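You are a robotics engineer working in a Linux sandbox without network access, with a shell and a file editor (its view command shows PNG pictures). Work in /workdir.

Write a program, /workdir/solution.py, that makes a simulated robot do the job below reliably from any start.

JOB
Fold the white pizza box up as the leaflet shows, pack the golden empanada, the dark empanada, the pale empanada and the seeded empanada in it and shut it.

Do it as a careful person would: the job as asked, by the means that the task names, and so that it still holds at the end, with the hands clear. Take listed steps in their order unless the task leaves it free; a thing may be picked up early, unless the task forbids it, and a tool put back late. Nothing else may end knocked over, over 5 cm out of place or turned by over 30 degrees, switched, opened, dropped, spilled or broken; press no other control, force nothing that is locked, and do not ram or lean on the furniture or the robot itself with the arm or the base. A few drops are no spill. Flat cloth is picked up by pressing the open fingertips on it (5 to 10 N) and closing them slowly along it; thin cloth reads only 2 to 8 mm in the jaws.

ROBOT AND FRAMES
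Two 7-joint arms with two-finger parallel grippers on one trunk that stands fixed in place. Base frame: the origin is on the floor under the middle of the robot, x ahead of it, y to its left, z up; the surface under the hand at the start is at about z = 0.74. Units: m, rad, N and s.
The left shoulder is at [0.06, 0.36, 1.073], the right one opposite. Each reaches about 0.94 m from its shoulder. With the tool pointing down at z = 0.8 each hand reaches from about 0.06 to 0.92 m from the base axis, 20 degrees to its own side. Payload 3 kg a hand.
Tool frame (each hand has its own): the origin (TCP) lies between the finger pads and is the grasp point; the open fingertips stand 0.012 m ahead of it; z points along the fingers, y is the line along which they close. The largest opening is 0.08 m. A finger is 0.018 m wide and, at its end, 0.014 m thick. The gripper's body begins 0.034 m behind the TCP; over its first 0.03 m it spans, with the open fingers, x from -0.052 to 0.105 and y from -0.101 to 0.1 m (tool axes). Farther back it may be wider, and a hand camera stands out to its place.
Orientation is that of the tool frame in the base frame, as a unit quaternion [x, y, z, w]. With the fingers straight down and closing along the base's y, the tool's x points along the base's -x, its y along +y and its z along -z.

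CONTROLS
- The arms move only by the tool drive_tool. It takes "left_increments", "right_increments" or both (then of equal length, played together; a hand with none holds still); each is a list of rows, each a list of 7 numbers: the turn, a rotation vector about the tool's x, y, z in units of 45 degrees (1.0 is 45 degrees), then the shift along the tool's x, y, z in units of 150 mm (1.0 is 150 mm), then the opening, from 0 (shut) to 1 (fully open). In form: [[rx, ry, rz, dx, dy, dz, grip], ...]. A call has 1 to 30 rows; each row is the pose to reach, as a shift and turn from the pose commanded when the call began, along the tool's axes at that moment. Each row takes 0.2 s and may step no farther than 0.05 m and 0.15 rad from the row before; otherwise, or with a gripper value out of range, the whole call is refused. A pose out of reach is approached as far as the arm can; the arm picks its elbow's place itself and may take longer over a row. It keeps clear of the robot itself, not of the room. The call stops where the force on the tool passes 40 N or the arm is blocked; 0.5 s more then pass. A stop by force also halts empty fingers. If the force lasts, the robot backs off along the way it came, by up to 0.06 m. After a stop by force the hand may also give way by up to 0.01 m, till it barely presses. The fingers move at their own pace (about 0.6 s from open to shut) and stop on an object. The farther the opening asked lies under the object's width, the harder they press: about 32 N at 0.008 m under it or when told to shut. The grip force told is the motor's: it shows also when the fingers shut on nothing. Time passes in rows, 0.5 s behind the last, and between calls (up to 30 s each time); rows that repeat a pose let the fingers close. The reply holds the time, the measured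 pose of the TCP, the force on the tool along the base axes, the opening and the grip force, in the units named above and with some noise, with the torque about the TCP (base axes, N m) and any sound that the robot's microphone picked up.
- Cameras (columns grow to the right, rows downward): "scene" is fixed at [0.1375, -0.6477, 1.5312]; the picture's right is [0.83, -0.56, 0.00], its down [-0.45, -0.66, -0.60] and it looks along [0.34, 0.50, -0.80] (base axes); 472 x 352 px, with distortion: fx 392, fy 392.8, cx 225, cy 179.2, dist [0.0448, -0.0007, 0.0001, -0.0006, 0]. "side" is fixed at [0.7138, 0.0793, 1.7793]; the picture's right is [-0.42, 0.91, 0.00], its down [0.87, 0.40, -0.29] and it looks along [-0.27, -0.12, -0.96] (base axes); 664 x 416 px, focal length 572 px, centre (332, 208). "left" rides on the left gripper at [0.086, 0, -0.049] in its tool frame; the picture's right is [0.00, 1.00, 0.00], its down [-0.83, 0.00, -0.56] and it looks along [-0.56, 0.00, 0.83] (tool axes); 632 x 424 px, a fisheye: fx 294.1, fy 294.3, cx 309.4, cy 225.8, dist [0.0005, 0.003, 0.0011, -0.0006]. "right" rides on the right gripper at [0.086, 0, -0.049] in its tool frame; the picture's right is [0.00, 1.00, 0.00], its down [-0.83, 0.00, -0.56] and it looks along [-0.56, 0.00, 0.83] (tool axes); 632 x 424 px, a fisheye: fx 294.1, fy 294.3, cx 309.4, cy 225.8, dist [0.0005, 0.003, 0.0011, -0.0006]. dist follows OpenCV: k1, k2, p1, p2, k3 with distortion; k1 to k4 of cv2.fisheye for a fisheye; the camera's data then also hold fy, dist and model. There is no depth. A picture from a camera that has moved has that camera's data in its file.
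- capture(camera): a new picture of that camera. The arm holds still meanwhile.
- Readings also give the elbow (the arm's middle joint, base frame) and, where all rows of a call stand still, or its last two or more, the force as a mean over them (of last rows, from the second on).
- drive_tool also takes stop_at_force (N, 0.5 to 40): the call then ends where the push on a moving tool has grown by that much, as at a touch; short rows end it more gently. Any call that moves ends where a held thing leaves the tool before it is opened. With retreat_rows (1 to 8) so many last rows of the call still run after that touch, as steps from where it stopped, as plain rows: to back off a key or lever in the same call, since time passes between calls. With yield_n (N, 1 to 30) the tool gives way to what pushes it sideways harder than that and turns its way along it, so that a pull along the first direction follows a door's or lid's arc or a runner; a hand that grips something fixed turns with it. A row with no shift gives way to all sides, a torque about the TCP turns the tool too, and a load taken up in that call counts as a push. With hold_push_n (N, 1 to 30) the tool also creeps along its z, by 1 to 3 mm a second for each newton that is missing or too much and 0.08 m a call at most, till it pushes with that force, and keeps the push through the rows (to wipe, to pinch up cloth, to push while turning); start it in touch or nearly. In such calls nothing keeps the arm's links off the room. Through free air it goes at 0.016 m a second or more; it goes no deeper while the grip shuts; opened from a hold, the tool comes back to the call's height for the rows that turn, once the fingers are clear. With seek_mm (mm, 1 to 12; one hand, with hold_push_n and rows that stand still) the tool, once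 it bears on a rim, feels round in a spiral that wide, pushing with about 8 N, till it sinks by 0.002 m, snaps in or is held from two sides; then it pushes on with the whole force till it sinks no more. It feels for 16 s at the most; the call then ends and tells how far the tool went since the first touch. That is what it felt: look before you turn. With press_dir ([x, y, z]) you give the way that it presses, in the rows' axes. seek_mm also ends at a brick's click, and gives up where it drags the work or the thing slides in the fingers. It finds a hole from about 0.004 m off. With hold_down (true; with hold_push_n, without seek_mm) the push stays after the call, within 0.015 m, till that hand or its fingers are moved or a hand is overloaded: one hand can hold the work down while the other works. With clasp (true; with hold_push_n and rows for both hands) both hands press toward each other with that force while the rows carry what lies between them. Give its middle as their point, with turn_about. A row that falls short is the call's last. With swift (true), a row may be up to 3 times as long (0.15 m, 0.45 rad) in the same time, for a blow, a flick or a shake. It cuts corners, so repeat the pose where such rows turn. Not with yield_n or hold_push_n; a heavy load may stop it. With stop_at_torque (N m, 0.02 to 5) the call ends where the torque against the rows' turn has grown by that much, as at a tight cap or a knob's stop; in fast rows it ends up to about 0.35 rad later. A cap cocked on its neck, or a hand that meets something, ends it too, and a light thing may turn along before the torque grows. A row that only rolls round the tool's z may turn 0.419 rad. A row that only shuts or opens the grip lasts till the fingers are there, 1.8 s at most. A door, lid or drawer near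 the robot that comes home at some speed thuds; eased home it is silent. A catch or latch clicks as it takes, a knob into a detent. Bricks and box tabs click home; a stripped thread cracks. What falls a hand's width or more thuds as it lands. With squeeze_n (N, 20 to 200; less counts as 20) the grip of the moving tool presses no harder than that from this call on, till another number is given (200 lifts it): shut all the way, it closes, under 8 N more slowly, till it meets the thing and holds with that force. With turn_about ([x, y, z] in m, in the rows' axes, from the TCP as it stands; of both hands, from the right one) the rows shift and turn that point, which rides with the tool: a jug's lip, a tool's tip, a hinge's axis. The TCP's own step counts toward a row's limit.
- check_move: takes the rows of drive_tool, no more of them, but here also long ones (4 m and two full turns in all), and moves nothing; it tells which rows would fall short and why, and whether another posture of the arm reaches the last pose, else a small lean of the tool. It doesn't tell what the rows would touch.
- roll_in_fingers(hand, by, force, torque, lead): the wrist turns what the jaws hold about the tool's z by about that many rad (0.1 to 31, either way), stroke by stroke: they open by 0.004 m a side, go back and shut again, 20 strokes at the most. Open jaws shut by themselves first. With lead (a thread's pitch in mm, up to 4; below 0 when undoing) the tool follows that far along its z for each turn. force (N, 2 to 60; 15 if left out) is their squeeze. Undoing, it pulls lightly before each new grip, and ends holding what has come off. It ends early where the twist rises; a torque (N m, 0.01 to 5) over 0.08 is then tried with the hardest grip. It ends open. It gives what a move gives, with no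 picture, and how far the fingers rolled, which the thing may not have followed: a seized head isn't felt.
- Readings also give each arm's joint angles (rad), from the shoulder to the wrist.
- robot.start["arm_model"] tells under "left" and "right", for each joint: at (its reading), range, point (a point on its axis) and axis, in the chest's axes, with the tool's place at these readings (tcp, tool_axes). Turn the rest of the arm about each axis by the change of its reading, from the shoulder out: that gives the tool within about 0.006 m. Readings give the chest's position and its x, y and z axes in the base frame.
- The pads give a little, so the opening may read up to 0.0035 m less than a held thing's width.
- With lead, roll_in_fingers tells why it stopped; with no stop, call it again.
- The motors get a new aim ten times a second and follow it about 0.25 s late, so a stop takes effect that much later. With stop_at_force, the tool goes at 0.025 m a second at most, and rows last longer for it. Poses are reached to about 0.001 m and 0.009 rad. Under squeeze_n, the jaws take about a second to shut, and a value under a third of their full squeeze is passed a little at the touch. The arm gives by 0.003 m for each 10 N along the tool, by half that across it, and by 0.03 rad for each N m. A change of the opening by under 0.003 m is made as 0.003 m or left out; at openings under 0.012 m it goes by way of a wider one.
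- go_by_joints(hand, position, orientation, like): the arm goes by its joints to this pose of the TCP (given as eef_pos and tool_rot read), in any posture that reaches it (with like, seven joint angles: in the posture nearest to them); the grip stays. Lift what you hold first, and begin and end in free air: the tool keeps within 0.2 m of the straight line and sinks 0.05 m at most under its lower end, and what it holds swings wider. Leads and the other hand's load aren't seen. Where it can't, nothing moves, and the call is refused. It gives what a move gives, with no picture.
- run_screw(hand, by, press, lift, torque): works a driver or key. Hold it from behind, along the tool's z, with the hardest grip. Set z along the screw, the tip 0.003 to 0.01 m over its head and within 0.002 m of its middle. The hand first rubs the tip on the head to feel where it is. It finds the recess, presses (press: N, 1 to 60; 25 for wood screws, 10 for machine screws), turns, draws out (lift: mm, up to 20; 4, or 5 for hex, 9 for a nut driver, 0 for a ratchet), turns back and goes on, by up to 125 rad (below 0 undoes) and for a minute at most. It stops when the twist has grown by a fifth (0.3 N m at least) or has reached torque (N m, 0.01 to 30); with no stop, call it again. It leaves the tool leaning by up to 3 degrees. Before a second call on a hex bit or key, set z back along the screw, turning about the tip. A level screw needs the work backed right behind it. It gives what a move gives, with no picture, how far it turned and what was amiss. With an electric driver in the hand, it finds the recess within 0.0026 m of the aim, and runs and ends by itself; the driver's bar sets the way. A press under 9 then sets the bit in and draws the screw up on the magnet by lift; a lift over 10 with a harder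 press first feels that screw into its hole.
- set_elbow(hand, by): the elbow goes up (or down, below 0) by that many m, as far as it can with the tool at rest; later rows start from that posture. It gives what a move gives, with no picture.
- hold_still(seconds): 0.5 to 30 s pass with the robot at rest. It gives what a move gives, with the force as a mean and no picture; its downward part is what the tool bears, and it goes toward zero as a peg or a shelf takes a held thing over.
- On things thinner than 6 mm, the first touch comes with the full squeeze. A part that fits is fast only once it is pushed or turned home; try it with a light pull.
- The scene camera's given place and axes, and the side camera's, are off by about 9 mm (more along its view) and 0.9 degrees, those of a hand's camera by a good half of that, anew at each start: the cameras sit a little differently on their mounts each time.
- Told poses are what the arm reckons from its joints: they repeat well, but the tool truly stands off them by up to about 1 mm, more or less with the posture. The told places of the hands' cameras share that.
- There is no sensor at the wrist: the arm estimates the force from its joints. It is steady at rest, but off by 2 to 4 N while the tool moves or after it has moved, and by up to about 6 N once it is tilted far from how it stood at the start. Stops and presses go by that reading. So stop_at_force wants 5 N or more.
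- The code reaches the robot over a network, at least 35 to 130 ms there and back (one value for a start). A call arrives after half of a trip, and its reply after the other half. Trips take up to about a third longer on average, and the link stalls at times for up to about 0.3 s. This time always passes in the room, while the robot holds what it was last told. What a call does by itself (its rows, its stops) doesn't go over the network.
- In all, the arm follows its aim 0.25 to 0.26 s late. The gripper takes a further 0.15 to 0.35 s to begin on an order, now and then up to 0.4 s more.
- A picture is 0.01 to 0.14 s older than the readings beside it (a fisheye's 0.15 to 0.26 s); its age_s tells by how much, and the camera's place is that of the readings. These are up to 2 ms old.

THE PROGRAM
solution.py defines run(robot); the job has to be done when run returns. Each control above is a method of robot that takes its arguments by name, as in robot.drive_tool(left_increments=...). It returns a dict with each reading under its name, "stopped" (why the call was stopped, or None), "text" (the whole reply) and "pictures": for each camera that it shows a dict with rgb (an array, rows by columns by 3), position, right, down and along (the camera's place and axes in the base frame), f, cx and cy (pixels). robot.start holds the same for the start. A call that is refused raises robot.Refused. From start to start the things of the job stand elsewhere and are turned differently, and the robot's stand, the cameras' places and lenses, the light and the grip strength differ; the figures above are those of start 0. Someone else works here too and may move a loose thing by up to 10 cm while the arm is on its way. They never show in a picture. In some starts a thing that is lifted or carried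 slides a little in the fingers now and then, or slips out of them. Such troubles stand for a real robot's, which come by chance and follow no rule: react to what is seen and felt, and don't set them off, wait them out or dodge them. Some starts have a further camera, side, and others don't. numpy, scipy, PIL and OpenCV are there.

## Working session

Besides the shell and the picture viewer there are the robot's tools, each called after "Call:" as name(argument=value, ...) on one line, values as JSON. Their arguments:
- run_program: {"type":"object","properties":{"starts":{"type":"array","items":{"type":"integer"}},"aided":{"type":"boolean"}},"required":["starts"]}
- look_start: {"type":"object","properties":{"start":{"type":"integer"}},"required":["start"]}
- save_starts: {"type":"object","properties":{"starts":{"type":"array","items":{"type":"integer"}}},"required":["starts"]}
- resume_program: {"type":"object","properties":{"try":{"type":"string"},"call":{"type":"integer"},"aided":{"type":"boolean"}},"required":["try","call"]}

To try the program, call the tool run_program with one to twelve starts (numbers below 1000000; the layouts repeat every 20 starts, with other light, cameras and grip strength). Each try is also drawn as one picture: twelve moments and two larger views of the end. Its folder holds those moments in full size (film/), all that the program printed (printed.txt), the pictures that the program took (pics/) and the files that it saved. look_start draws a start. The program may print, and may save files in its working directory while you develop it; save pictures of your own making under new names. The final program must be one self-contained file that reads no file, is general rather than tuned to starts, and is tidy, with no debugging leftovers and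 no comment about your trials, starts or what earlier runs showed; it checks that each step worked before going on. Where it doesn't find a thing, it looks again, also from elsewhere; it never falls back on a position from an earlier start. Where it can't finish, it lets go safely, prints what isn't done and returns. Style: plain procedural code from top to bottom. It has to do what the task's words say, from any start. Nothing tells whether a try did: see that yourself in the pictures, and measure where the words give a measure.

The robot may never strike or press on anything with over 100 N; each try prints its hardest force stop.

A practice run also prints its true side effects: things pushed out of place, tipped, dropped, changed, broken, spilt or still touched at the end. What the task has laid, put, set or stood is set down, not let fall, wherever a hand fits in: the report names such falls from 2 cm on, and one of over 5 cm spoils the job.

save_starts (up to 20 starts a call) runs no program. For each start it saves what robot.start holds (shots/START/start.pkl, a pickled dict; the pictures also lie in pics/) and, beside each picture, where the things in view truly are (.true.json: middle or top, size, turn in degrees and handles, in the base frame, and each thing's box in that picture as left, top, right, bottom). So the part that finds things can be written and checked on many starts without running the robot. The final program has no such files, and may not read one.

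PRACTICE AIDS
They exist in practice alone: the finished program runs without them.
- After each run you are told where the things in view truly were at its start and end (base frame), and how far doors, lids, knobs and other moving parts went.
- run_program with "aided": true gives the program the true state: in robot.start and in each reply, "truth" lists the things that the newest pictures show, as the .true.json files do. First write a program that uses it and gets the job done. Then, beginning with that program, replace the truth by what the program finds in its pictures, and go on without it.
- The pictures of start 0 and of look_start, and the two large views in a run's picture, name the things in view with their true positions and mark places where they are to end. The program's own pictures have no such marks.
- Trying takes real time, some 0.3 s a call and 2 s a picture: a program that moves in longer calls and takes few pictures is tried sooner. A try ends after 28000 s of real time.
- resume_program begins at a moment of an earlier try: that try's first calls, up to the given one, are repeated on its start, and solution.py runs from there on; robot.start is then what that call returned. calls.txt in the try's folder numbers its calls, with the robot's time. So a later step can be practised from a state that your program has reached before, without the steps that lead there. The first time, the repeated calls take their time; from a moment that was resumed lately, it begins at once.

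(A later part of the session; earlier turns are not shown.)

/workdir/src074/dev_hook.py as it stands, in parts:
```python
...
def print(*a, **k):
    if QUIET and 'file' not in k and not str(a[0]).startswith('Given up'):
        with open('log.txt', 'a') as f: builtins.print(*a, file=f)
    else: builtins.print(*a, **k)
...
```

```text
truly, parts that move: white pizza box back wall turns from 90 (shut) to 0 (open) degrees: -0 at the start, -0 to -0 on the way, -0 at the end; white pizza box left side turns from 90 (shut) to 0 (open) degrees: 0 at the start, 0 to 0 on the way, 0 at the end; white pizza box right side turns from 90 (shut) to 0 (open) degrees: 0 at the start, 0 to 0 on the way, 0 at the end; white pizza box front wall turns from 90 (shut) to 0 (open) degrees: -0 at the start, -0 to -0 on the way, -0 at the end; white pizza box left back ear turns from 90 (shut) to 0 (open) degrees: 0 at the start, 0 to 0 on the way, 0 at the end; white pizza box right back ear turns from 90 (shut) to 0 (open) degrees: 0 at the start, 0 to 0 on the way, 0 at the end; white pizza box wall top turns from 90 (shut) to 0 (open) degrees: -0 at the start, -0 to -0 on the way, -0 at the end; white pizza box left front ear turns from 90 (shut) to 0 (open) degrees: -0 at the start, -0 to -0 on the way, -0 at the end

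start 26: the program ran to its end; ended at 872 s after 660 calls; force stops 0; side effects: dark empanada was let fall 3 cm into its place; picture: runs/078_start26/film.png
truly, at the start (base frame, m): white pizza box middle [0.429, -0.177, 0.741], turned 169.0 degrees; golden empanada middle [0.42, 0.296, 0.767], turned -25.0 degrees; white pizza box inside top [0.428, -0.178, 0.743], turned 169.0 degrees; dark empanada middle [0.393, 0.221, 0.767], turned -18.0 degrees; pale empanada middle [0.533, 0.252, 0.767], turned -16.0 degrees; seeded empanada middle [0.503, 0.177, 0.767], turned -23.0 degrees; leaflet middle [0.812, -0.162, 0.873], turned -105.0 degrees; white pizza box left side middle [0.554, -0.2, 0.741], turned to 0.0 degrees (shut 90.0, open 0.0); white pizza box left front ear middle [0.575, -0.084, 0.741], turned to -0.0 degrees (shut 90.0, open 0.0); white pizza box left back ear middle [0.532, -0.315, 0.741], turned to 0.0 degrees (shut 90.0, open 0.0); white pizza box front wall middle [0.45, -0.061, 0.741], turned to -0.0 degrees (shut 90.0, open 0.0); white pizza box wall top middle [0.455, -0.033, 0.741], turned to -0.0 degrees (shut 90.0, open 0.0); serving board middle [0.461, 0.234, 0.747], turned -111.0 degrees; white pizza box inner wall middle [0.461, -0.005, 0.741], turned to -0.0 degrees (shut 90.0, open 0.0); white pizza box back wall middle [0.407, -0.292, 0.741], turned to -0.0 degrees (shut 90.0, open 0.0); white pizza box left lid wing middle [0.501, -0.427, 0.741], turned to 0.0 degrees (shut 90.0, open 0.0)
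truly, at the end (base frame, m): white pizza box middle [0.429, -0.177, 0.741], turned 169.0 degrees; golden empanada middle [0.419, 0.296, 0.767], turned -26.0 degrees; white pizza box inside top [0.428, -0.178, 0.743], turned 169.0 degrees; dark empanada middle [0.39, 0.152, 0.761], turned -9.0 degrees; pale empanada middle [0.532, 0.252, 0.767], turned -16.0 degrees; seeded empanada middle [0.5, 0.092, 0.753], turned -8.0 degrees; serving board middle [0.461, 0.234, 0.747], turned -111.0 degrees; white pizza box inner wall middle [0.461, -0.005, 0.741], turned to -0.0 degrees (shut 90.0, open 0.0); white pizza box wall top middle [0.455, -0.033, 0.741], turned to -0.0 degrees (shut 90.0, open 0.0); white pizza box front wall middle [0.45, -0.061, 0.741], turned to -0.0 degrees (shut 90.0, open 0.0); white pizza box left front ear middle [0.575, -0.084, 0.741], turned to -0.0 degrees (shut 90.0, open 0.0); white pizza box right front ear middle [0.325, -0.038, 0.741], turned to -0.0 degrees (shut 90.0, open 0.0); white pizza box lid flap middle [0.367, -0.508, 0.741], turned to 0.0 degrees (shut 90.0, open 0.0); white pizza box left lid wing middle [0.501, -0.427, 0.741], turned to 0.0 degrees (shut 90.0, open 0.0); white pizza box lid middle [0.387, -0.402, 0.741], turned to 0.0 degrees (shut 90.0, open 0.0); white pizza box right lid wing middle [0.271, -0.384, 0.741], turned to 0.0 degrees (shut 90.0, open 0.0)
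truly, parts that move: white pizza box left side turns from 90 (shut) to 0 (open) degrees: 0 at the start, 0 to 0 on the way, 0 at the end; white pizza box left front ear turns from 90 (shut) to 0 (open) degrees: -0 at the start, -0 to -0 on the way, -0 at the end; white pizza box left back ear turns from 90 (shut) to 0 (open) degrees: 0 at the start, 0 to 0 on the way, 0 at the end; white pizza box front wall turns from 90 (shut) to 0 (open) degrees: -0 at the start, -0 to -0 on the way, -0 at the end; white pizza box wall top turns from 90 (shut) to 0 (open) degrees: -0 at the start, -0 to -0 on the way, -0 at the end; white pizza box inner wall turns from 90 (shut) to 0 (open) degrees: -0 at the start, -0 to -0 on the way, -0 at the end; white pizza box back wall turns from 90 (shut) to 0 (open) degrees: -0 at the start, -0 to -0 on the way, -0 at the end; white pizza box left lid wing turns from 90 (shut) to 0 (open) degrees: 0 at the start, 0 to 0 on the way, 0 at the end

start 31: the program ran to its end; ended at 1062 s after 839 calls; force stops 0; side effects: none; picture: runs/078_start31/film.png
truly, at the start (base frame, m): white pizza box middle [0.493, -0.208, 0.741], turned 148.0 degrees; golden empanada middle [0.558, 0.062, 0.767], turned 128.0 degrees; white pizza box inside top [0.492, -0.209, 0.743], turned 148.0 degrees; dark empanada middle [0.616, 0.117, 0.767], turned 135.0 degrees; pale empanada middle [0.477, 0.152, 0.767], turned 137.0 degrees; seeded empanada middle [0.537, 0.205, 0.767], turned 130.0 degrees; white pizza box left side middle [0.601, -0.275, 0.741], turned to 0.0 degrees (shut 90.0, open 0.0); white pizza box left front ear middle [0.663, -0.175, 0.741], turned to -0.0 degrees (shut 90.0, open 0.0); white pizza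 box front wall middle [0.555, -0.108, 0.741], turned to -0.0 degrees (shut 90.0, open 0.0); white pizza box wall top middle [0.57, -0.084, 0.741], turned to -0.0 degrees (shut 90.0, open 0.0); white pizza box inner wall middle [0.585, -0.06, 0.741], turned to -0.0 degrees (shut 90.0, open 0.0); serving board middle [0.55, 0.135, 0.747], turned 42.0 degrees; white pizza box left back ear middle [0.539, -0.374, 0.741], turned to 0.0 degrees (shut 90.0, open 0.0); white pizza box back wall middle [0.431, -0.308, 0.741], turned to -0.0 degrees (shut 90.0, open 0.0); white pizza box right side middle [0.385, -0.141, 0.741], turned to 0.0 degrees (shut 90.0, open 0.0); white pizza box right front ear middle [0.447, -0.041, 0.741], turned to -0.0 degrees (shut 90.0, open 0.0)
truly, at the end (base frame, m): white pizza box middle [0.493, -0.208, 0.741], turned 148.0 degrees; golden empanada middle [0.558, 0.061, 0.767], turned 130.0 degrees; white pizza box inside top [0.492, -0.209, 0.743], turned 148.0 degrees; dark empanada middle [0.615, 0.118, 0.767], turned 133.0 degrees; pale empanada middle [0.477, 0.152, 0.767], turned 138.0 degrees; seeded empanada middle [0.537, 0.205, 0.767], turned 131.0 degrees; serving board middle [0.549, 0.135, 0.747], turned 42.0 degrees; white pizza box right front ear middle [0.447, -0.041, 0.741], turned to -0.0 degrees (shut 90.0, open 0.0); white pizza box inner wall middle [0.585, -0.06, 0.741], turned to -0.0 degrees (shut 90.0, open 0.0); white pizza box wall top middle [0.57, -0.084, 0.741], turned to -0.0 degrees (shut 90.0, open 0.0); white pizza box left lid wing middle [0.47, -0.467, 0.741], turned to 0.0 degrees (shut 90.0, open 0.0); white pizza box front wall middle [0.555, -0.108, 0.741], turned to -0.0 degrees (shut 90.0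, open 0.0); white pizza box lid flap middle [0.315, -0.494, 0.741], turned to 0.0 degrees (shut 90.0, open 0.0); white pizza box lid middle [0.372, -0.403, 0.741], turned to -0.0 degrees (shut 90.0, open 0.0); white pizza box left back ear middle [0.539, -0.374, 0.741], turned to 0.0 degrees (shut 90.0, open 0.0); white pizza box right side middle [0.385, -0.141, 0.741], turned to 0.0 degrees (shut 90.0, open 0.0)
truly, parts that move: white pizza box left side turns from 90 (shut) to 0 (open) degrees: 0 at the start, 0 to 0 on the way, 0 at the end; white pizza box left front ear turns from 90 (shut) to 0 (open) degrees: -0 at the start, -0 to -0 on the way, -0 at the end; white pizza box front wall turns from 90 (shut) to 0 (open) degrees: -0 at the start, -0 to -0 on the way, -0 at the end; white pizza box wall top turns from 90 (shut) to 0 (open) degrees: -0 at the start, -0 to -0 on the way, -0 at the end; white pizza box inner wall turns from 90 (shut) to 0 (open) degrees: -0 at the start, -0 to -0 on the way, -0 at the end; white pizza box left back ear turns from 90 (shut) to 0 (open) degrees: 0 at the start, 0 to 0 on the way, 0 at the end; white pizza box back wall turns from 90 (shut) to 0 (open) degrees: -0 at the start, -0 to -0 on the way, -0 at the end; white pizza box right side turns from 90 (shut) to 0 (open) degrees: 0 at the start, 0 to 0 on the way, 0 at the end

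start 36: the program ran to its end; ended at 1066 s after 821 calls; force stops 0; side effects: none; picture: runs/078_start36/film.png
truly, at the start (base frame, m): white pizza box middle [0.476, -0.249, 0.741], turned 154.0 degrees; golden empanada middle [0.727, 0.209, 0.767], turned -131.0 degrees; white pizza box inside top [0.475, -0.251, 0.743], turned 154.0 degrees; dark empanada middle [0.662, 0.256, 0.767], turned -124.0 degrees; pale empanada middle [0.653, 0.113, 0.767], turned -122.0 degrees; seeded empanada middle [0.59, 0.162, 0.767], turned -129.0 degrees; white pizza box left front ear middle [0.642, -0.2, 0.741], turned to -0.0 degrees (shut 90.0, open 0.0); white pizza box left side middle [0.59, -0.306, 0.741], turned to 0.0 degrees (shut 90.0, open 0.0); white pizza box front wall middle [0.528, -0.144, 0.741], turned to -0.0 degrees (shut 90.0, open 0.0); white pizza box wall top middle [0.541, -0.118, 0.741], turned to -0.0 degrees (shut 90.0, open 0.0); leaflet middle [0.878, -0.288, 0.873], turned -78.0 degrees; serving board middle [0.656, 0.187, 0.747], turned 143.0 degrees; white pizza box inner wall middle [0.553, -0.093, 0.741], turned to -0.0 degrees (shut 90.0, open 0.0); white pizza box left back ear middle [0.538, -0.41, 0.741], turned to 0.0 degrees (shut 90.0, open 0.0); white pizza box back wall middle [0.424, -0.354, 0.741], turned to -0.0 degrees (shut 90.0, open 0.0); white pizza box right front ear middle [0.414, -0.088, 0.741], turned to -0.0 degrees (shut 90.0, open 0.0)
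truly, at the end (base frame, m): white pizza box middle [0.476, -0.249, 0.741], turned 154.0 degrees; golden empanada middle [0.727, 0.209, 0.767], turned -131.0 degrees; white pizza box inside top [0.475, -0.251, 0.743], turned 154.0 degrees; dark empanada middle [0.663, 0.257, 0.767], turned -129.0 degrees; pale empanada middle [0.653, 0.113, 0.767], turned -122.0 degrees; seeded empanada middle [0.59, 0.162, 0.767], turned -127.0 degrees; serving board middle [0.656, 0.187, 0.747], turned 143.0 degrees; white pizza box inner wall middle [0.553, -0.093, 0.741], turned to -0.0 degrees (shut 90.0, open 0.0); white pizza box wall top middle [0.541, -0.118, 0.741], turned to -0.0 degrees (shut 90.0, open 0.0); white pizza box left lid wing middle [0.477, -0.51, 0.741], turned to 0.0 degrees (shut 90.0, open 0.0); white pizza box right front ear middle [0.414, -0.088, 0.741], turned to -0.0 degrees (shut 90.0, open 0.0); white pizza box lid flap middle [0.326, -0.551, 0.741], turned to 0.0 degrees (shut 90.0, open 0.0); white pizza box front wall middle [0.528, -0.144, 0.741], turned to -0.0 degrees (shut 90.0, open 0.0); white pizza box lid middle [0.374, -0.455, 0.741], turned to -0.0 degrees (shut 90.0, open 0.0); white pizza box left back ear middle [0.538, -0.41, 0.741], turned to 0.0 degrees (shut 90.0, open 0.0); white pizza box back wall middle [0.424, -0.354, 0.741], turned to -0.0 degrees (shut 90.0, open 0.0)
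truly, parts that move: white pizza box left front ear turns from 90 (shut) to 0 (open) degrees: -0 at the start, -0 to -0 on the way, -0 at the end; white pizza box left side turns from 90 (shut) to 0 (open) degrees: 0 at the start, 0 to 0 on the way, 0 at the end; white pizza box front wall turns from 90 (shut) to 0 (open) degrees: -0 at the start, -0 to -0 on the way, -0 at the end; white pizza box wall top turns from 90 (shut) to 0 (open) degrees: -0 at the start, -0 to -0 on the way, -0 at the end; white pizza box inner wall turns from 90 (shut) to 0 (open) degrees: -0 at the start, -0 to -0 on the way, -0 at the end; white pizza box left back ear turns from 90 (shut) to 0 (open) degrees: 0 at the start, 0 to 0 on the way, 0 at the end; white pizza box back wall turns from 90 (shut) to 0 (open) degrees: -0 at the start, -0 to -0 on the way, -0 at the end; white pizza box right front ear turns from 90 (shut) to 0 (open) degrees: -0 at the start, -0 to -0 on the way, -0 at the end

start 42: the program ran to its end; ended at 987 s after 777 calls; force stops 0; side effects: none; picture: runs/078_start42/film.png
truly, at the start (base frame, m): white pizza box middle [0.474, -0.227, 0.741], turned 153.0 degrees; golden empanada middle [0.482, 0.18, 0.767], turned 109.0 degrees; white pizza box inside top [0.473, -0.228, 0.743], turned 153.0 degrees; dark empanada middle [0.555, 0.213, 0.767], turned 116.0 degrees; pale empanada middle [0.435, 0.292, 0.767], turned 118.0 degrees; seeded empanada middle [0.51, 0.322, 0.767], turned 111.0 degrees; white pizza box left front ear middle [0.64, -0.179, 0.741], turned to -0.0 degrees (shut 90.0, open 0.0); serving board middle [0.499, 0.252, 0.747], turned 23.0 degrees; white pizza box front wall middle [0.527, -0.122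, 0.741], turned to -0.0 degrees (shut 90.0, open 0.0); white pizza box wall top middle [0.54, -0.096, 0.741], turned to -0.0 degrees (shut 90.0, open 0.0); white pizza box inner wall middle [0.553, -0.071, 0.741], turned to -0.0 degrees (shut 90.0, open 0.0); white pizza box left side middle [0.587, -0.284, 0.741], turned to 0.0 degrees (shut 90.0, open 0.0); leaflet middle [0.826, -0.155, 0.873], turned -92.0 degrees; white pizza box right front ear middle [0.413, -0.064, 0.741], turned to -0.0 degrees (shut 90.0, open 0.0); white pizza box left back ear middle [0.534, -0.388, 0.741], turned to 0.0 degrees (shut 90.0, open 0.0); white pizza box right side middle [0.36, -0.169, 0.741], turned to 0.0 degrees (shut 90.0, open 0.0)
truly, at the end (base frame, m): white pizza box middle [0.474, -0.227, 0.741], turned 153.0 degrees; golden empanada middle [0.482, 0.178, 0.767], turned 108.0 degrees; white pizza box inside top [0.473, -0.228, 0.743], turned 153.0 degrees; dark empanada middle [0.555, 0.213, 0.767], turned 113.0 degrees; pale empanada middle [0.436, 0.291, 0.767], turned 117.0 degrees; seeded empanada middle [0.511, 0.321, 0.767], turned 111.0 degrees; serving board middle [0.498, 0.252, 0.747], turned 23.0 degrees; white pizza box left lid wing middle [0.473, -0.487, 0.741], turned to 0.0 degrees (shut 90.0, open 0.0); white pizza box lid flap middle [0.322, -0.527, 0.741], turned to 0.0 degrees (shut 90.0, open 0.0); white pizza box lid middle [0.37, -0.431, 0.741], turned to 0.0 degrees (shut 90.0, open 0.0); white pizza box left back ear middle [0.534, -0.388, 0.741], turned to 0.0 degrees (shut 90.0, open 0.0); white pizza box back wall middle [0.421, -0.331, 0.741], turned to -0.0 degrees (shut 90.0, open 0.0); white pizza box right lid wing middle [0.264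, -0.381, 0.741], turned to 0.0 degrees (shut 90.0, open 0.0); white pizza box inner wall middle [0.553, -0.071, 0.741], turned to -0.0 degrees (shut 90.0, open 0.0); white pizza box right front ear middle [0.413, -0.064, 0.741], turned to -0.0 degrees (shut 90.0, open 0.0); white pizza box wall top middle [0.54, -0.096, 0.741], turned to -0.0 degrees (shut 90.0, open 0.0)
truly, parts that move: white pizza box left front ear turns from 90 (shut) to 0 (open) degrees: -0 at the start, -0 to -0 on the way, -0 at the end; white pizza box front wall turns from 90 (shut) to 0 (open) degrees: -0 at the start, -0 to -0 on the way, -0 at the end; white pizza box wall top turns from 90 (shut) to 0 (open) degrees: -0 at the start, -0 to -0 on the way, -0 at the end; white pizza box inner wall turns from 90 (shut) to 0 (open) degrees: -0 at the start, -0 to -0 on the way, -0 at the end; white pizza box left side turns from 90 (shut) to 0 (open) degrees: 0 at the start, 0 to 0 on the way, 0 at the end; white pizza box right front ear turns from 90 (shut) to 0 (open) degrees: -0 at the start, -0 to -0 on the way, -0 at the end; white pizza box left back ear turns from 90 (shut) to 0 (open) degrees: 0 at the start, 0 to 0 on the way, 0 at the end; white pizza box right side turns from 90 (shut) to 0 (open) degrees: 0 at the start, 0 to 0 on the way, 0 at the end

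start 45: the program ran to its end; ended at 974 s after 777 calls; force stops 0; side effects: none; picture: runs/078_start45/film.png
truly, at the start (base frame, m): white pizza box middle [0.459, -0.329, 0.741], turned 15.0 degrees; golden empanada middle [0.533, 0.225, 0.767], turned 49.0 degrees; white pizza box inside top [0.458, -0.327, 0.743], turned 15.0 degrees; dark empanada middle [0.598, 0.179, 0.767], turned 56.0 degrees; pale empanada middle [0.607, 0.322, 0.767], turned 58.0 degrees; seeded empanada middle [0.67, 0.273, 0.767], turned 51.0 degrees; leaflet middle [0.838, -0.195, 0.873], turned -89.0 degrees; serving board middle [0.603, 0.247, 0.747], turned -37.0 degrees; white pizza box right back ear middle [0.55, -0.183, 0.741], turned to 0.0 degrees (shut 90.0, open 0.0); white pizza box right side middle [0.581, -0.295, 0.741], turned to 0.0 degrees (shut 90.0, open 0.0); white pizza box right lid wing middle [0.51, -0.074, 0.741], turned to 0.0 degrees (shut 90.0, open 0.0); white pizza box back wall middle [0.428, -0.216, 0.741], turned to -0.0 degrees (shut 90.0, open 0.0); white pizza box right front ear middle [0.612, -0.409, 0.741], turned to -0.0 degrees (shut 90.0, open 0.0); white pizza box lid middle [0.398, -0.108, 0.741], turned to 0.0 degrees (shut 90.0, open 0.0); white pizza box front wall middle [0.49, -0.442, 0.741], turned to -0.0 degrees (shut 90.0, open 0.0)
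truly, at the end (base frame, m): white pizza box middle [0.459, -0.329, 0.741], turned 15.0 degrees; golden empanada middle [0.531, 0.224, 0.767], turned 47.0 degrees; white pizza box inside top [0.458, -0.327, 0.743], turned 15.0 degrees; dark empanada middle [0.598, 0.179, 0.767], turned 53.0 degrees; pale empanada middle [0.607, 0.322, 0.767], turned 58.0 degrees; seeded empanada middle [0.669, 0.274, 0.767], turned 51.0 degrees; serving board middle [0.603, 0.247, 0.747], turned -37.0 degrees; white pizza box inner wall middle [0.505, -0.497, 0.741], turned to -0.0 degrees (shut 90.0, open 0.0); white pizza box wall top middle [0.497, -0.47, 0.741], turned to -0.0 degrees (shut 90.0, open 0.0); white pizza box left front ear middle [0.367, -0.476, 0.741], turned to -0.0 degrees (shut 90.0, open 0.0); white pizza box front wall middle [0.49, -0.442, 0.741], turned to -0.0 degrees (shut 90.0, open 0.0); white pizza box left side middle [0.336, -0.362, 0.741], turned to 0.0 degrees (shut 90.0, open 0.0); white pizza box right front ear middle [0.612, -0.409, 0.741], turned to -0.0 degrees (shut 90.0, open 0.0); white pizza box right lid wing middle [0.51, -0.074, 0.741], turned to 0.0 degrees (shut 90.0, open 0.0); white pizza box lid flap middle [0.37, -0.004, 0.741], turned to 0.0 degrees (shut 90.0, open 0.0); white pizza box right side middle [0.581, -0.295, 0.741], turned to 0.0 degrees (shut 90.0, open 0.0)
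truly, parts that move: white pizza box right back ear turns from 90 (shut) to 0 (open) degrees: 0 at the start, 0 to 0 on the way, 0 at the end; white pizza box right side turns from 90 (shut) to 0 (open) degrees: 0 at the start, 0 to 0 on the way, 0 at the end; white pizza box right lid wing turns from 90 (shut) to 0 (open) degrees: 0 at the start, 0 to 0 on the way, 0 at the end; white pizza box back wall turns from 90 (shut) to 0 (open) degrees: -0 at the start, -0 to -0 on the way, -0 at the end; white pizza box right front ear turns from 90 (shut) to 0 (open) degrees: -0 at the start, -0 to -0 on the way, -0 at the end; white pizza box lid turns from 90 (shut) to 0 (open) degrees: 0 at the start, 0 to 0 on the way, 0 at the end; white pizza box front wall turns from 90 (shut) to 0 (open) degrees: -0 at the start, -0 to -0 on the way, -0 at the end; white pizza box inner wall turns from 90 (shut) to 0 (open) degrees: -0 at the start, -0 to -0 on the way, -0 at the end

start 48: the program ran to its end; ended at 1079 s after 839 calls; force stops 0; side effects: none; picture: runs/078_start48/film.png
truly, at the start (base frame, m): white pizza box middle [0.622, 0.034, 0.741], turned 173.0 degrees; golden empanada middle [0.635, 0.464, 0.767], turned -92.0 degrees; white pizza box inside top [0.622, 0.033, 0.743], turned 173.0 degrees; dark empanada middle [0.555, 0.46, 0.767], turned -85.0 degrees; pale empanada middle [0.638, 0.343, 0.767], turned -83.0 degrees; seeded empanada middle [0.558, 0.342, 0.767], turned -90.0 degrees; serving board middle [0.594, 0.403, 0.747], turned -178.0 degrees; white pizza box back wall middle [0.608, -0.082, 0.741], turned to -0.0 degrees (shut 90.0, open 0.0); white pizza box right back ear middle [0.482, -0.066, 0.741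], turned to 0.0 degrees (shut 90.0, open 0.0); white pizza box right side middle [0.496, 0.049, 0.741], turned to 0.0 degrees (shut 90.0, open 0.0); white pizza box left back ear middle [0.735, -0.097, 0.741], turned to 0.0 degrees (shut 90.0, open 0.0); white pizza box left side middle [0.749, 0.019, 0.741], turned to 0.0 degrees (shut 90.0, open 0.0); white pizza box lid middle [0.595, -0.193, 0.741], turned to 0.0 degrees (shut 90.0, open 0.0); white pizza box front wall middle [0.636, 0.151, 0.741], turned to -0.0 degrees (shut 90.0, open 0.0); white pizza box right lid wing middle [0.479, -0.183, 0.741], turned to 0.0 degrees (shut 90.0, open 0.0); white pizza box wall top middle [0.64, 0.18, 0.741], turned to -0.0 degrees (shut 90.0, open 0.0)
truly, at the end (base frame, m): white pizza box middle [0.622, 0.034, 0.741], turned 173.0 degrees; golden empanada middle [0.636, 0.464, 0.767], turned -94.0 degrees; white pizza box inside top [0.622, 0.033, 0.743], turned 173.0 degrees; dark empanada middle [0.556, 0.46, 0.767], turned -86.0 degrees; pale empanada middle [0.639, 0.343, 0.767], turned -82.0 degrees; seeded empanada middle [0.558, 0.343, 0.767], turned -90.0 degrees; serving board middle [0.594, 0.403, 0.747], turned -178.0 degrees; white pizza box inner wall middle [0.643, 0.208, 0.741], turned to -0.0 degrees (shut 90.0, open 0.0); white pizza box wall top middle [0.64, 0.18, 0.741], turned to -0.0 degrees (shut 90.0, open 0.0); white pizza box right front ear middle [0.51, 0.166, 0.741], turned to -0.0 degrees (shut 90.0, open 0.0); white pizza box front wall middle [0.636, 0.151, 0.741], turned to -0.0 degrees (shut 90.0, open 0.0); white pizza box left front ear middle [0.762, 0.136, 0.741], turned to -0.0 degrees (shut 90.0, open 0.0); white pizza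 box right side middle [0.496, 0.049, 0.741], turned to 0.0 degrees (shut 90.0, open 0.0); white pizza box left side middle [0.749, 0.019, 0.741], turned to 0.0 degrees (shut 90.0, open 0.0); white pizza box lid flap middle [0.582, -0.3, 0.741], turned to 0.0 degrees (shut 90.0, open 0.0); white pizza box right back ear middle [0.482, -0.066, 0.741], turned to 0.0 degrees (shut 90.0, open 0.0)
truly, parts that move: white pizza box back wall turns from 90 (shut) to 0 (open) degrees: -0 at the start, -0 to -0 on the way, -0 at the end; white pizza box right back ear turns from 90 (shut) to 0 (open) degrees: 0 at the start, 0 to 0 on the way, 0 at the end; white pizza box right side turns from 90 (shut) to 0 (open) degrees: 0 at the start, 0 to 0 on the way, 0 at the end; white pizza box left back ear turns from 90 (shut) to 0 (open) degrees: 0 at the start, 0 to 0 on the way, 0 at the end; white pizza box left side turns from 90 (shut) to 0 (open) degrees: 0 at the start, 0 to 0 on the way, 0 at the end; white pizza box lid turns from 90 (shut) to 0 (open) degrees: 0 at the start, 0 to 0 on the way, 0 at the end; white pizza box front wall turns from 90 (shut) to 0 (open) degrees: -0 at the start, -0 to -0 on the way, -0 at the end; white pizza box right lid wing turns from 90 (shut) to 0 (open) degrees: 0 at the start, 0 to 0 on the way, 0 at the end

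start 54: the program ran to its end; ended at 929 s after 746 calls; force stops 0; side effects: none; picture: runs/078_start54/film.png
truly, at the start (base frame, m): white pizza box middle [0.554, -0.168, 0.741], turned 161.0 degrees; golden empanada middle [0.417, 0.132, 0.767], turned 70.0 degrees; white pizza box inside top [0.553, -0.17, 0.743], turned 161.0 degrees; dark empanada middle [0.495, 0.111, 0.767], turned 77.0 degrees; pale empanada middle [0.451, 0.248, 0.767], turned 79.0 degrees; seeded empanada middle [0.528, 0.225, 0.767], turned 72.0 degrees; white pizza box back wall middle [0.516, -0.279, 0.741], turned to -0.0 degrees (shut 90.0, open 0.0); white pizza box right back ear middle [0.396, -0.238, 0.741], turned to 0.0 degrees (shut 90.0, open 0.0); white pizza box right side middle [0.433, -0.128, 0.741], turned to 0.0 degrees (shut 90.0, open 0.0); white pizza box left back ear middle [0.637, -0.319, 0.741], turned to 0.0 degrees (shut 90.0, open 0.0); white pizza box left side middle [0.674, -0.209, 0.741], turned to 0.0 degrees (shut 90.0, open 0.0); white pizza box lid middle [0.481, -0.385, 0.741], turned to 0.0 degrees (shut 90.0, open 0.0); white pizza box front wall middle [0.591, -0.057, 0.741], turned to -0.0 degrees (shut 90.0, open 0.0); serving board middle [0.475, 0.177, 0.747], turned -16.0 degrees; white pizza box right lid wing middle [0.369, -0.351, 0.741], turned to 0.0 degrees (shut 90.0, open 0.0); white pizza box wall top middle [0.6, -0.03, 0.741], turned to -0.0 degrees (shut 90.0, open 0.0)
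truly, at the end (base frame, m): white pizza box middle [0.554, -0.168, 0.741], turned 161.0 degrees; golden empanada middle [0.416, 0.131, 0.767], turned 68.0 degrees; white pizza box inside top [0.553, -0.17, 0.743], turned 161.0 degrees; dark empanada middle [0.495, 0.11, 0.767], turned 77.0 degrees; pale empanada middle [0.45, 0.248, 0.767], turned 81.0 degrees; seeded empanada middle [0.529, 0.229, 0.767], turned 71.0 degrees; serving board middle [0.475, 0.177, 0.747], turned -16.0 degrees; white pizza box inner wall middle [0.609, -0.003, 0.741], turned to -0.0 degrees (shut 90.0, open 0.0); white pizza box right front ear middle [0.471, -0.016, 0.741], turned to -0.0 degrees (shut 90.0, open 0.0); white pizza box wall top middle [0.6, -0.03, 0.741], turned to -0.0 degrees (shut 90.0, open 0.0); white pizza box front wall middle [0.591, -0.057, 0.741], turned to -0.0 degrees (shut 90.0, open 0.0); white pizza box lid flap middle [0.446, -0.487, 0.741], turned to 0.0 degrees (shut 90.0, open 0.0); white pizza box lid middle [0.481, -0.385, 0.741], turned to 0.0 degrees (shut 90.0, open 0.0); white pizza box left lid wing middle [0.59, -0.426, 0.741], turned to 0.0 degrees (shut 90.0, open 0.0); white pizza box right lid wing middle [0.369, -0.351, 0.741], turned to 0.0 degrees (shut 90.0, open 0.0); white pizza box right side middle [0.433, -0.128, 0.741], turned to 0.0 degrees (shut 90.0, open 0.0)
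truly, parts that move: white pizza box back wall turns from 90 (shut) to 0 (open) degrees: -0 at the start, -0 to -0 on the way, -0 at the end; white pizza box right back ear turns from 90 (shut) to 0 (open) degrees: 0 at the start, 0 to 0 on the way, 0 at the end; white pizza box right side turns from 90 (shut) to 0 (open) degrees: 0 at the start, 0 to 0 on the way, 0 at the end; white pizza box left back ear turns from 90 (shut) to 0 (open) degrees: 0 at the start, 0 to 0 on the way, 0 at the end; white pizza box left side turns from 90 (shut) to 0 (open) degrees: 0 at the start, 0 to 0 on the way, 0 at the end; white pizza box lid turns from 90 (shut) to 0 (open) degrees: 0 at the start, 0 to 0 on the way, 0 at the end; white pizza box front wall turns from 90 (shut) to 0 (open) degrees: -0 at the start, -0 to -0 on the way, -0 at the end; white pizza box right lid wing turns from 90 (shut) to 0 (open) degrees: 0 at the start, 0 to 0 on the way, 0 at the end

start 53: the program ran to its end; ended at 1157 s after 907 calls; force stops 0; side effects: none; picture: runs/078_start53/film.png
truly, at the start (base frame, m): white pizza box middle [0.435, -0.142, 0.741], turned 167.0 degrees; golden empanada middle [0.428, 0.179, 0.767], turned 88.0 degrees; white pizza box inside top [0.434, -0.144, 0.743], turned 167.0 degrees; dark empanada middle [0.508, 0.183, 0.767], turned 95.0 degrees; pale empanada middle [0.425, 0.3, 0.767], turned 97.0 degrees; seeded empanada middle [0.505, 0.301, 0.767], turned 90.0 degrees; serving board middle [0.47, 0.24, 0.747], turned 2.0 degrees; white pizza box front wall middle [0.462, -0.028, 0.741], turned to -0.0 degrees (shut 90.0, open 0.0); white pizza box left front ear middle [0.585, -0.057, 0.741], turned to -0.0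 degrees (shut 90.0, open 0.0); white pizza box left side middle [0.559, -0.171, 0.741], turned to 0.0 degrees (shut 90.0, open 0.0); white pizza box wall top middle [0.468, 0.0, 0.741], turned to -0.0 degrees (shut 90.0, open 0.0); white pizza box inner wall middle [0.475, 0.027, 0.741], turned to -0.0 degrees (shut 90.0, open 0.0); white pizza box right front ear middle [0.338, 0.001, 0.741], turned to -0.0 degrees (shut 90.0, open 0.0); white pizza box back wall middle [0.408, -0.257, 0.741], turned to -0.0 degrees (shut 90.0, open 0.0); white pizza box left back ear middle [0.532, -0.285, 0.741], turned to 0.0 degrees (shut 90.0, open 0.0); white pizza box right side middle [0.311, -0.113, 0.741], turned to 0.0 degrees (shut 90.0, open 0.0)
truly, at the end (base frame, m): white pizza box middle [0.435, -0.142, 0.741], turned 167.0 degrees; golden empanada middle [0.428, 0.178, 0.767], turned 88.0 degrees; white pizza box inside top [0.434, -0.144, 0.743], turned 167.0 degrees; dark empanada middle [0.507, 0.186, 0.767], turned 92.0 degrees; pale empanada middle [0.425, 0.303, 0.767], turned 98.0 degrees; seeded empanada middle [0.505, 0.301, 0.767], turned 87.0 degrees; serving board middle [0.47, 0.24, 0.747], turned 2.0 degrees; white pizza box inner wall middle [0.475, 0.027, 0.741], turned to -0.0 degrees (shut 90.0, open 0.0); white pizza box wall top middle [0.468, 0.0, 0.741], turned to -0.0 degrees (shut 90.0, open 0.0); white pizza box lid flap middle [0.358, -0.47, 0.741], turned to 0.0 degrees (shut 90.0, open 0.0); white pizza box front wall middle [0.462, -0.028, 0.741], turned to -0.0 degrees (shut 90.0, open 0.0); white pizza box left lid wing middle [0.496, -0.396, 0.741], turned to 0.0 degrees (shut 90.0, open 0.0); white pizza box right front ear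 middle [0.338, 0.001, 0.741], turned to -0.0 degrees (shut 90.0, open 0.0); white pizza box lid middle [0.382, -0.366, 0.741], turned to 0.0 degrees (shut 90.0, open 0.0); white pizza box left front ear middle [0.585, -0.057, 0.741], turned to -0.0 degrees (shut 90.0, open 0.0); white pizza box right lid wing middle [0.268, -0.342, 0.741], turned to 0.0 degrees (shut 90.0, open 0.0)
truly, parts that move: white pizza box front wall turns from 90 (shut) to 0 (open) degrees: -0 at the start, -0 to -0 on the way, -0 at the end; white pizza box left front ear turns from 90 (shut) to 0 (open) degrees: -0 at the start, -0 to -0 on the way, -0 at the end; white pizza box left side turns from 90 (shut) to 0 (open) degrees: 0 at the start, 0 to 0 on the way, 0 at the end; white pizza box wall top turns from 90 (shut) to 0 (open) degrees: -0 at the start, -0 to -0 on the way, -0 at the end; white pizza box inner wall turns from 90 (shut) to 0 (open) degrees: -0 at the start, -0 to -0 on the way, -0 at the end; white pizza box right front ear turns from 90 (shut) to 0 (open) degrees: -0 at the start, -0 to -0 on the way, -0 at the end; white pizza box back wall turns from 90 (shut) to 0 (open) degrees: -0 at the start, -0 to -0 on the way, -0 at the end; white pizza box left back ear turns from 90 (shut) to 0 (open) degrees: 0 at the start, 0 to 0 on the way, 0 at the end

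start 37: the program ran to its end; ended at 1137 s after 894 calls; force stops 0; side effects: none; picture: runs/078_start37/film.png
truly, at the start (base frame, m): white pizza box middle [0.524, -0.198, 0.741], turned -164.0 degrees; golden empanada middle [0.46, 0.299, 0.767], turned -23.0 degrees; white pizza box inside top [0.525, -0.2, 0.743], turned -164.0 degrees; dark empanada middle [0.436, 0.223, 0.767], turned -16.0 degrees; pale empanada middle [0.575, 0.257, 0.767], turned -14.0 degrees; seeded empanada middle [0.547, 0.183, 0.767], turned -21.0 degrees; serving board middle [0.503, 0.238, 0.747], turned -109.0 degrees; white pizza box front wall middle [0.491, -0.086, 0.741], turned to -0.0 degrees (shut 90.0, open 0.0); white pizza box right side middle [0.402, -0.234, 0.741], turned to 0.0 degrees (shut 90.0, open 0.0); white pizza box wall top middle [0.483, -0.058, 0.741], turned to -0.0 degrees (shut 90.0, open 0.0); white pizza box back wall middle [0.557, -0.311, 0.741], turned to -0.0 degrees (shut 90.0, open 0.0); white pizza box left side middle [0.646, -0.163, 0.741], turned to 0.0 degrees (shut 90.0, open 0.0); white pizza box right front ear middle [0.369, -0.121, 0.741], turned to -0.0 degrees (shut 90.0, open 0.0); white pizza box inner wall middle [0.476, -0.031, 0.741], turned to -0.0 degrees (shut 90.0, open 0.0); white pizza box left front ear middle [0.613, -0.05, 0.741], turned to -0.0 degrees (shut 90.0, open 0.0); white pizza box right back ear middle [0.435, -0.346, 0.741], turned to 0.0 degrees (shut 90.0, open 0.0)
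truly, at the end (base frame, m): white pizza box middle [0.524, -0.198, 0.741], turned -164.0 degrees; golden empanada middle [0.461, 0.298, 0.767], turned -22.0 degrees; white pizza box inside top [0.525, -0.2, 0.743], turned -164.0 degrees; dark empanada middle [0.437, 0.222, 0.767], turned -17.0 degrees; pale empanada middle [0.576, 0.257, 0.767], turned -13.0 degrees; seeded empanada middle [0.547, 0.183, 0.767], turned -20.0 degrees; serving board middle [0.502, 0.238, 0.747], turned -109.0 degrees; white pizza box inner wall middle [0.476, -0.031, 0.741], turned to -0.0 degrees (shut 90.0, open 0.0); white pizza box left front ear middle [0.613, -0.05, 0.741], turned to -0.0 degrees (shut 90.0, open 0.0); white pizza box wall top middle [0.483, -0.058, 0.741], turned to -0.0 degrees (shut 90.0, open 0.0); white pizza box front wall middle [0.491, -0.086, 0.741], turned to -0.0 degrees (shut 90.0, open 0.0); white pizza box right lid wing middle [0.477, -0.454, 0.741], turned to 0.0 degrees (shut 90.0, open 0.0); white pizza box lid flap middle [0.618, -0.522, 0.741], turned to 0.0 degrees (shut 90.0, open 0.0); white pizza box right front ear middle [0.369, -0.121, 0.741], turned to -0.0 degrees (shut 90.0, open 0.0); white pizza box lid middle [0.588, -0.418, 0.741], turned to 0.0 degrees (shut 90.0, open 0.0); white pizza box right back ear middle [0.435, -0.346, 0.741], turned to 0.0 degrees (shut 90.0, open 0.0)
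truly, parts that move: white pizza box front wall turns from 90 (shut) to 0 (open) degrees: -0 at the start, -0 to -0 on the way, -0 at the end; white pizza box right side turns from 90 (shut) to 0 (open) degrees: 0 at the start, 0 to 0 on the way, 0 at the end; white pizza box wall top turns from 90 (shut) to 0 (open) degrees: -0 at the start, -0 to -0 on the way, -0 at the end; white pizza box back wall turns from 90 (shut) to 0 (open) degrees: -0 at the start, -0 to -0 on the way, -0 at the end; white pizza box left side turns from 90 (shut) to 0 (open) degrees: 0 at the start, 0 to 0 on the way, 0 at the end; white pizza box right front ear turns from 90 (shut) to 0 (open) degrees: -0 at the start, -0 to -0 on the way, -0 at the end; white pizza box inner wall turns from 90 (shut) to 0 (open) degrees: -0 at the start, -0 to -0 on the way, -0 at the end; white pizza box left front ear turns from 90 (shut) to 0 (open) degrees: -0 at the start, -0 to -0 on the way, -0 at the end
```

```bash
cd /workdir; python3 - <<'E'
import glob,re,numpy as np
for f in sorted(glob.glob('runs/078*/log.txt')):
    L=open(f).read().split('\n'); T=[l for l in L if l.startswith('TRIAL')]
    rounds=[l.count('|') for l in T]; F=[np.mean([float(x) for x in re.findall(r'/([\d.,]+), g',l)[0].split(',')]) for l in T]
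    sl=np.array([[float(x) for x in l[l.index('[')+1:-1].split()] for l in T])
    print(f[8:17],len(T),'rounds',np.bincount(rounds)[1:],'F',np.round(np.percentile(F,[0,10,50,90,100]),1),'slip>1.5:',(np.abs(sl[:,:3]).max(1)>1.5).sum())
    for l,r,s,ff in zip(T,rounds,sl,F):
        if r>2 or np.abs(s[:3]).max()>1.5 or s[3]>3 or ff>4.5: print('    ',l[6:230])
    for l in L:
        if l and not l.startswith('TRIAL'): print('  *',l[:150])
E
```

```text
_start119 44 rounds [28 16] F [1.4 1.5 2.  3.4 4.6] slip>1.5: 0
     2 0  | ask48.51 47.7/4.6 47.7/4.4,4.8,4.5, g 3.8 4.5 slip [0.2 0.4 0.1 0. ]
  *    !113 stopped in row 1 (left hand): the held thing left the tool ['run', 'do_job', 'close_softly', 'grip']
  *    !171 stopped in row 1 (left hand): the held thing left the tool ['run', 'do_job', 'close_softly', 'grip']
  *    !221 stopped in row 1 (left hand): the held thing left the tool ['run', 'do_job', 'close_softly', 'grip']
  *    !238 stopped in row 1 (left hand): the held thing left the tool ['run', 'do_job', 'close_softly', 'grip']
  *    !382 stopped in row 1 (left hand): the held thing left the tool ['run', 'run', 'do_job', 'rise']
  *    !437 stopped in row 1 (left hand): the held thing left the tool ['run', 'do_job', 'close_softly', 'grip']
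  *    !586 stopped in row 1 (left hand): the held thing left the tool ['run', 'do_job', 'close_softly', 'grip']
  *    !661 stopped in row 1 (left hand): the held thing left the tool ['run', 'do_job', 'close_softly', 'grip']
  *    !694 stopped in row 1 (left hand): the held thing left the tool ['run', 'do_job', 'close_softly', 'grip']
  *    !736 stopped in row 1 (left hand): the held thing left the tool ['run', 'do_job', 'close_softly', 'grip']
  *    !753 stopped in row 1 (left hand): the held thing left the tool ['run', 'do_job', 'close_softly', 'grip']
_start14/ 32 rounds [30  2] F [1.4 1.5 2.1 3.  3.1] slip>1.5: 6
     0 6  | ask48.27 48.5/2.1 48.5/1.9,2.0,1.7, g 0.1 0.1 slip [ 1.  -0.9 33.9  0. ]
     0 7  | ask48.27 48.5/2.2 48.5/2.1,2.7,1.9, g 2.1 0.1 slip [-59.1  14.2  34.6   0. ]
     1 2  | ask48.51 48.8/1.6 48.8/2.4,1.3,1.5, g 0.1 0.0 slip [-0.3  1.2 35.   0. ]
     2 3  | ask48.19 48.5/2.2 48.5/2.6,1.8,2.3, g 2.6 2.3 slip [-0.3 -0.1  4.6  1. ]
     2 5  | ask48.11 48.5/2.8 48.5/2.7,2.5,2.5, g 2.8 2.3 slip [-1.  -0.3  6.2  1. ]
     2 9  | ask48.11 48.5/3.5 48.5/2.5,2.7,2.9, g 0.2 0.1 slip [-7.4  2.7 33.9  0. ]
  *    !115 stopped in row 1 (left hand): the held thing left the tool ['run', 'run', 'do_job']
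  *    !132 stopped in row 6 (left hand): the held thing left the tool ['run', 'run', 'do_job']
  *    !181 stopped in row 11 (left hand): the held thing left the tool ['run', 'run', 'do_job']
  *    !421 stopped in row 1 (left hand): the held thing left the tool ['run', 'do_job', 'close_softly', 'grip']
  *    !475 stopped in row 9 (left hand): the held thing left the tool ['run', 'run', 'do_job']
  *    !540 stopped in row 1 (left hand): the held thing left the tool ['run', 'run', 'do_job']
  *    !557 stopped in row 1 (left hand): the held thing left the tool ['run', 'run', 'do_job']
  *    !559 stopped in row 4 (left hand): the force on the tool passed its limit at 42 N (the readings are from after the stop) ['run', 'run', 'do_job']
  * TROUBLE 2 10 a move of the left hand has stopped in row 4 (left hand): the force on the tool passed its limit at 42 N (the readings are from after the
  * SKIP 3 0
_start26/ 37 rounds [31  6] F [1.4 1.5 1.8 2.3 2.8] slip>1.5: 5
     0 0  | ask48.33 48.4/1.7 48.4/1.3,1.6,1.0, | ask47.85 48.0/2.5 48.0/1.7,2.0,1.7, g 0.0 0.0 slip [ 0.7  0.2 33.5  0. ]
     1 4  | ask48.83 49.0/1.0 49.0/1.5,1.4,0.7, | ask48.21 48.4/2.0 48.4/2.1,1.7,1.7, g 2.0 1.7 slip [-0.3 -0.1  5.2  1. ]
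     1 5  | ask47.95 48.0/2.6 48.4/2.5,1.8,2.2, g 2.1 0.1 slip [-20.7 -65.   40.3  24. ]
     2 2  | ask48.15 48.4/2.8 48.4/2.0,2.1,2.4, g 0.1 0.1 slip [ 5.  -2.  34.2  0. ]
     3 8  | ask48.33 48.7/2.2 48.7/2.0,2.4,2.2, g 2.1 0.1 slip [-39.1 -75.2  47.7   0. ]
  *    !28 stopped in row 1 (left hand): the held thing left the tool ['run', 'run', 'do_job', 'rise']
  *    !314 stopped in row 5 (left hand): the held thing left the tool ['run', 'run', 'do_job']
  * SKIP 1 6
  *    !364 stopped in row 1 (left hand): the held thing left the tool ['run', 'run', 'do_job']
  *    !656 stopped in row 6 (left hand): the held thing left the tool ['run', 'run', 'do_job']
  * SKIP 3 9
_start31/ 44 rounds [30 14] F [1.4 1.5 2.  2.3 3.1] slip>1.5: 0
_start36/ 44 rounds [34 10] F [1.4 1.5 1.9 2.6 3.7] slip>1.5: 0
  *    !46 stopped in row 1 (left hand): the held thing left the tool ['run', 'do_job', 'close_softly', 'grip']
  *    !63 stopped in row 1 (left hand): the held thing left the tool ['run', 'do_job', 'close_softly', 'grip']
  *    !80 stopped in row 1 (left hand): the held thing left the tool ['run', 'do_job', 'close_softly', 'grip']
  *    !161 stopped in row 1 (left hand): the held thing left the tool ['run', 'do_job', 'close_softly', 'grip']
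  *    !204 stopped in row 1 (left hand): the held thing left the tool ['run', 'do_job', 'close_softly', 'grip']
  *    !303 stopped in row 1 (left hand): the held thing left the tool ['run', 'do_job', 'close_softly', 'grip']
  *    !345 stopped in row 1 (left hand): the held thing left the tool ['run', 'do_job', 'close_softly', 'grip']
  *    !411 stopped in row 1 (left hand): the held thing left the tool ['run', 'do_job', 'close_softly', 'grip']
  *    !428 stopped in row 1 (left hand): the held thing left the tool ['run', 'do_job', 'close_softly', 'grip']
  *    !461 stopped in row 1 (left hand): the held thing left the tool ['run', 'do_job', 'close_softly', 'grip']
  *    !478 stopped in row 1 (left hand): the held thing left the tool ['run', 'do_job', 'close_softly', 'grip']
  *    !536 stopped in row 1 (left hand): the held thing left the tool ['run', 'do_job', 'close_softly', 'grip']
  *    !569 stopped in row 1 (left hand): the held thing left the tool ['run', 'do_job', 'close_softly', 'grip']
  *    !595 stopped in row 1 (left hand): the held thing left the tool ['run', 'do_job', 'close_softly', 'grip']
  *    !645 stopped in row 1 (left hand): the held thing left the tool ['run', 'do_job', 'close_softly', 'grip']
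  *    !687 stopped in row 1 (left hand): the held thing left the tool ['run', 'do_job', 'close_softly', 'grip']
  *    !729 stopped in row 1 (left hand): the held thing left the tool ['run', 'do_job', 'close_softly', 'grip']
  *    !755 stopped in row 1 (left hand): the held thing left the tool ['run', 'do_job', 'close_softly', 'grip']
_start37/ 44 rounds [24 20] F [1.4 1.5 1.8 2.1 2.4] slip>1.5: 0
  *    !606 stopped in row 1 (left hand): the held thing left the tool ['run', 'do_job', 'close_softly', 'grip']
_start42/ 44 rounds [37  7] F [1.4 1.6 2.  2.6 2.9] slip>1.5: 0
_start43/ 44 rounds [35  9] F [1.4 1.6 2.1 2.5 2.9] slip>1.5: 3
     0 0  | ask48.35 48.4/1.9 48.4/1.4,1.5,2.1, g 1.8 1.0 slip [0.6 0.2 6.7 2. ]
     0 9  | ask48.11 48.4/2.0 48.4/1.7,2.3,2.2, g 2.0 2.1 slip [-0.6 -0.4  4.3  0. ]
     3 4  | ask48.67 48.8/0.8 48.8/1.4,1.2,1.0, | ask47.95 48.4/2.1 48.4/2.1,2.7,1.9, g 1.9 2.2 slip [1.1 0.  2.6 0. ]
  *    !20 stopped in row 11 (left hand): the held thing left the tool ['run', 'run', 'do_job']
  *    !164 stopped in row 1 (left hand): the held thing left the tool ['run', 'run', 'do_job', 'rise']
  *    !165 stopped in row 1 (left hand): the held thing left the tool ['run', 'run', 'do_job', 'rise']
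  *    !570 stopped in row 1 (left hand): the held thing left the tool ['run', 'do_job', 'close_softly', 'grip']
  *    !775 stopped in row 1 (left hand): the held thing left the tool ['run', 'do_job', 'close_softly', 'grip']
_start45/ 44 rounds [38  6] F [1.5 1.5 2.1 3.  4.2] slip>1.5: 0
  *    !30 stopped in row 1 (left hand): the held thing left the tool ['run', 'do_job', 'close_softly', 'grip']
  *    !104 stopped in row 1 (left hand): the held thing left the tool ['run', 'do_job', 'close_softly', 'grip']
  *    !137 stopped in row 1 (left hand): the held thing left the tool ['run', 'do_job', 'close_softly', 'grip']
  *    !154 stopped in row 1 (left hand): the held thing left the tool ['run', 'do_job', 'close_softly', 'grip']
  *    !213 stopped in row 1 (left hand): the held thing left the tool ['run', 'do_job', 'close_softly', 'grip']
  *    !365 stopped in row 1 (left hand): the held thing left the tool ['run', 'run', 'do_job']
  *    !467 stopped in row 1 (left hand): the held thing left the tool ['run', 'do_job', 'close_softly', 'grip']
  *    !484 stopped in row 1 (left hand): the held thing left the tool ['run', 'do_job', 'close_softly', 'grip']
  *    !549 stopped in row 1 (left hand): the held thing left the tool ['run', 'do_job', 'close_softly', 'grip']
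  *    !566 stopped in row 1 (left hand): the held thing left the tool ['run', 'do_job', 'close_softly', 'grip']
_start48/ 44 rounds [30 14] F [1.4 1.5 1.8 2.2 2.4] slip>1.5: 0
_start53/ 44 rounds [23 21] F [1.4 1.5 1.9 2.1 2.7] slip>1.5: 0
  *    !254 stopped in row 1 (left hand): the held thing left the tool ['run', 'do_job', 'close_softly', 'grip']
  *    !296 stopped in row 1 (left hand): the held thing left the tool ['run', 'do_job', 'close_softly', 'grip']
  *    !354 stopped in row 1 (left hand): the held thing left the tool ['run', 'do_job', 'close_softly', 'grip']
  *    !527 stopped in row 1 (left hand): the held thing left the tool ['run', 'do_job', 'close_softly', 'grip']
  *    !789 stopped in row 2 (left hand): the held thing left the tool ['run', 'run', 'do_job']
_start54/ 44 rounds [41  3] F [1.4 1.5 2.1 2.8 3. ] slip>1.5: 0
  *    !14 stopped in row 1 (left hand): the held thing left the tool ['run', 'do_job', 'close_softly', 'grip']
  *    !127 stopped in row 1 (left hand): the held thing left the tool ['run', 'do_job', 'close_softly', 'grip']
  *    !160 stopped in row 1 (left hand): the held thing left the tool ['run', 'do_job', 'close_softly', 'grip']
  *    !226 stopped in row 1 (left hand): the held thing left the tool ['run', 'do_job', 'close_softly', 'grip']
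  *    !422 stopped in row 1 (left hand): the held thing left the tool ['run', 'do_job', 'close_softly', 'grip']
  *    !673 stopped in row 1 (left hand): the held thing left the tool ['run', 'do_job', 'close_softly', 'grip']
```

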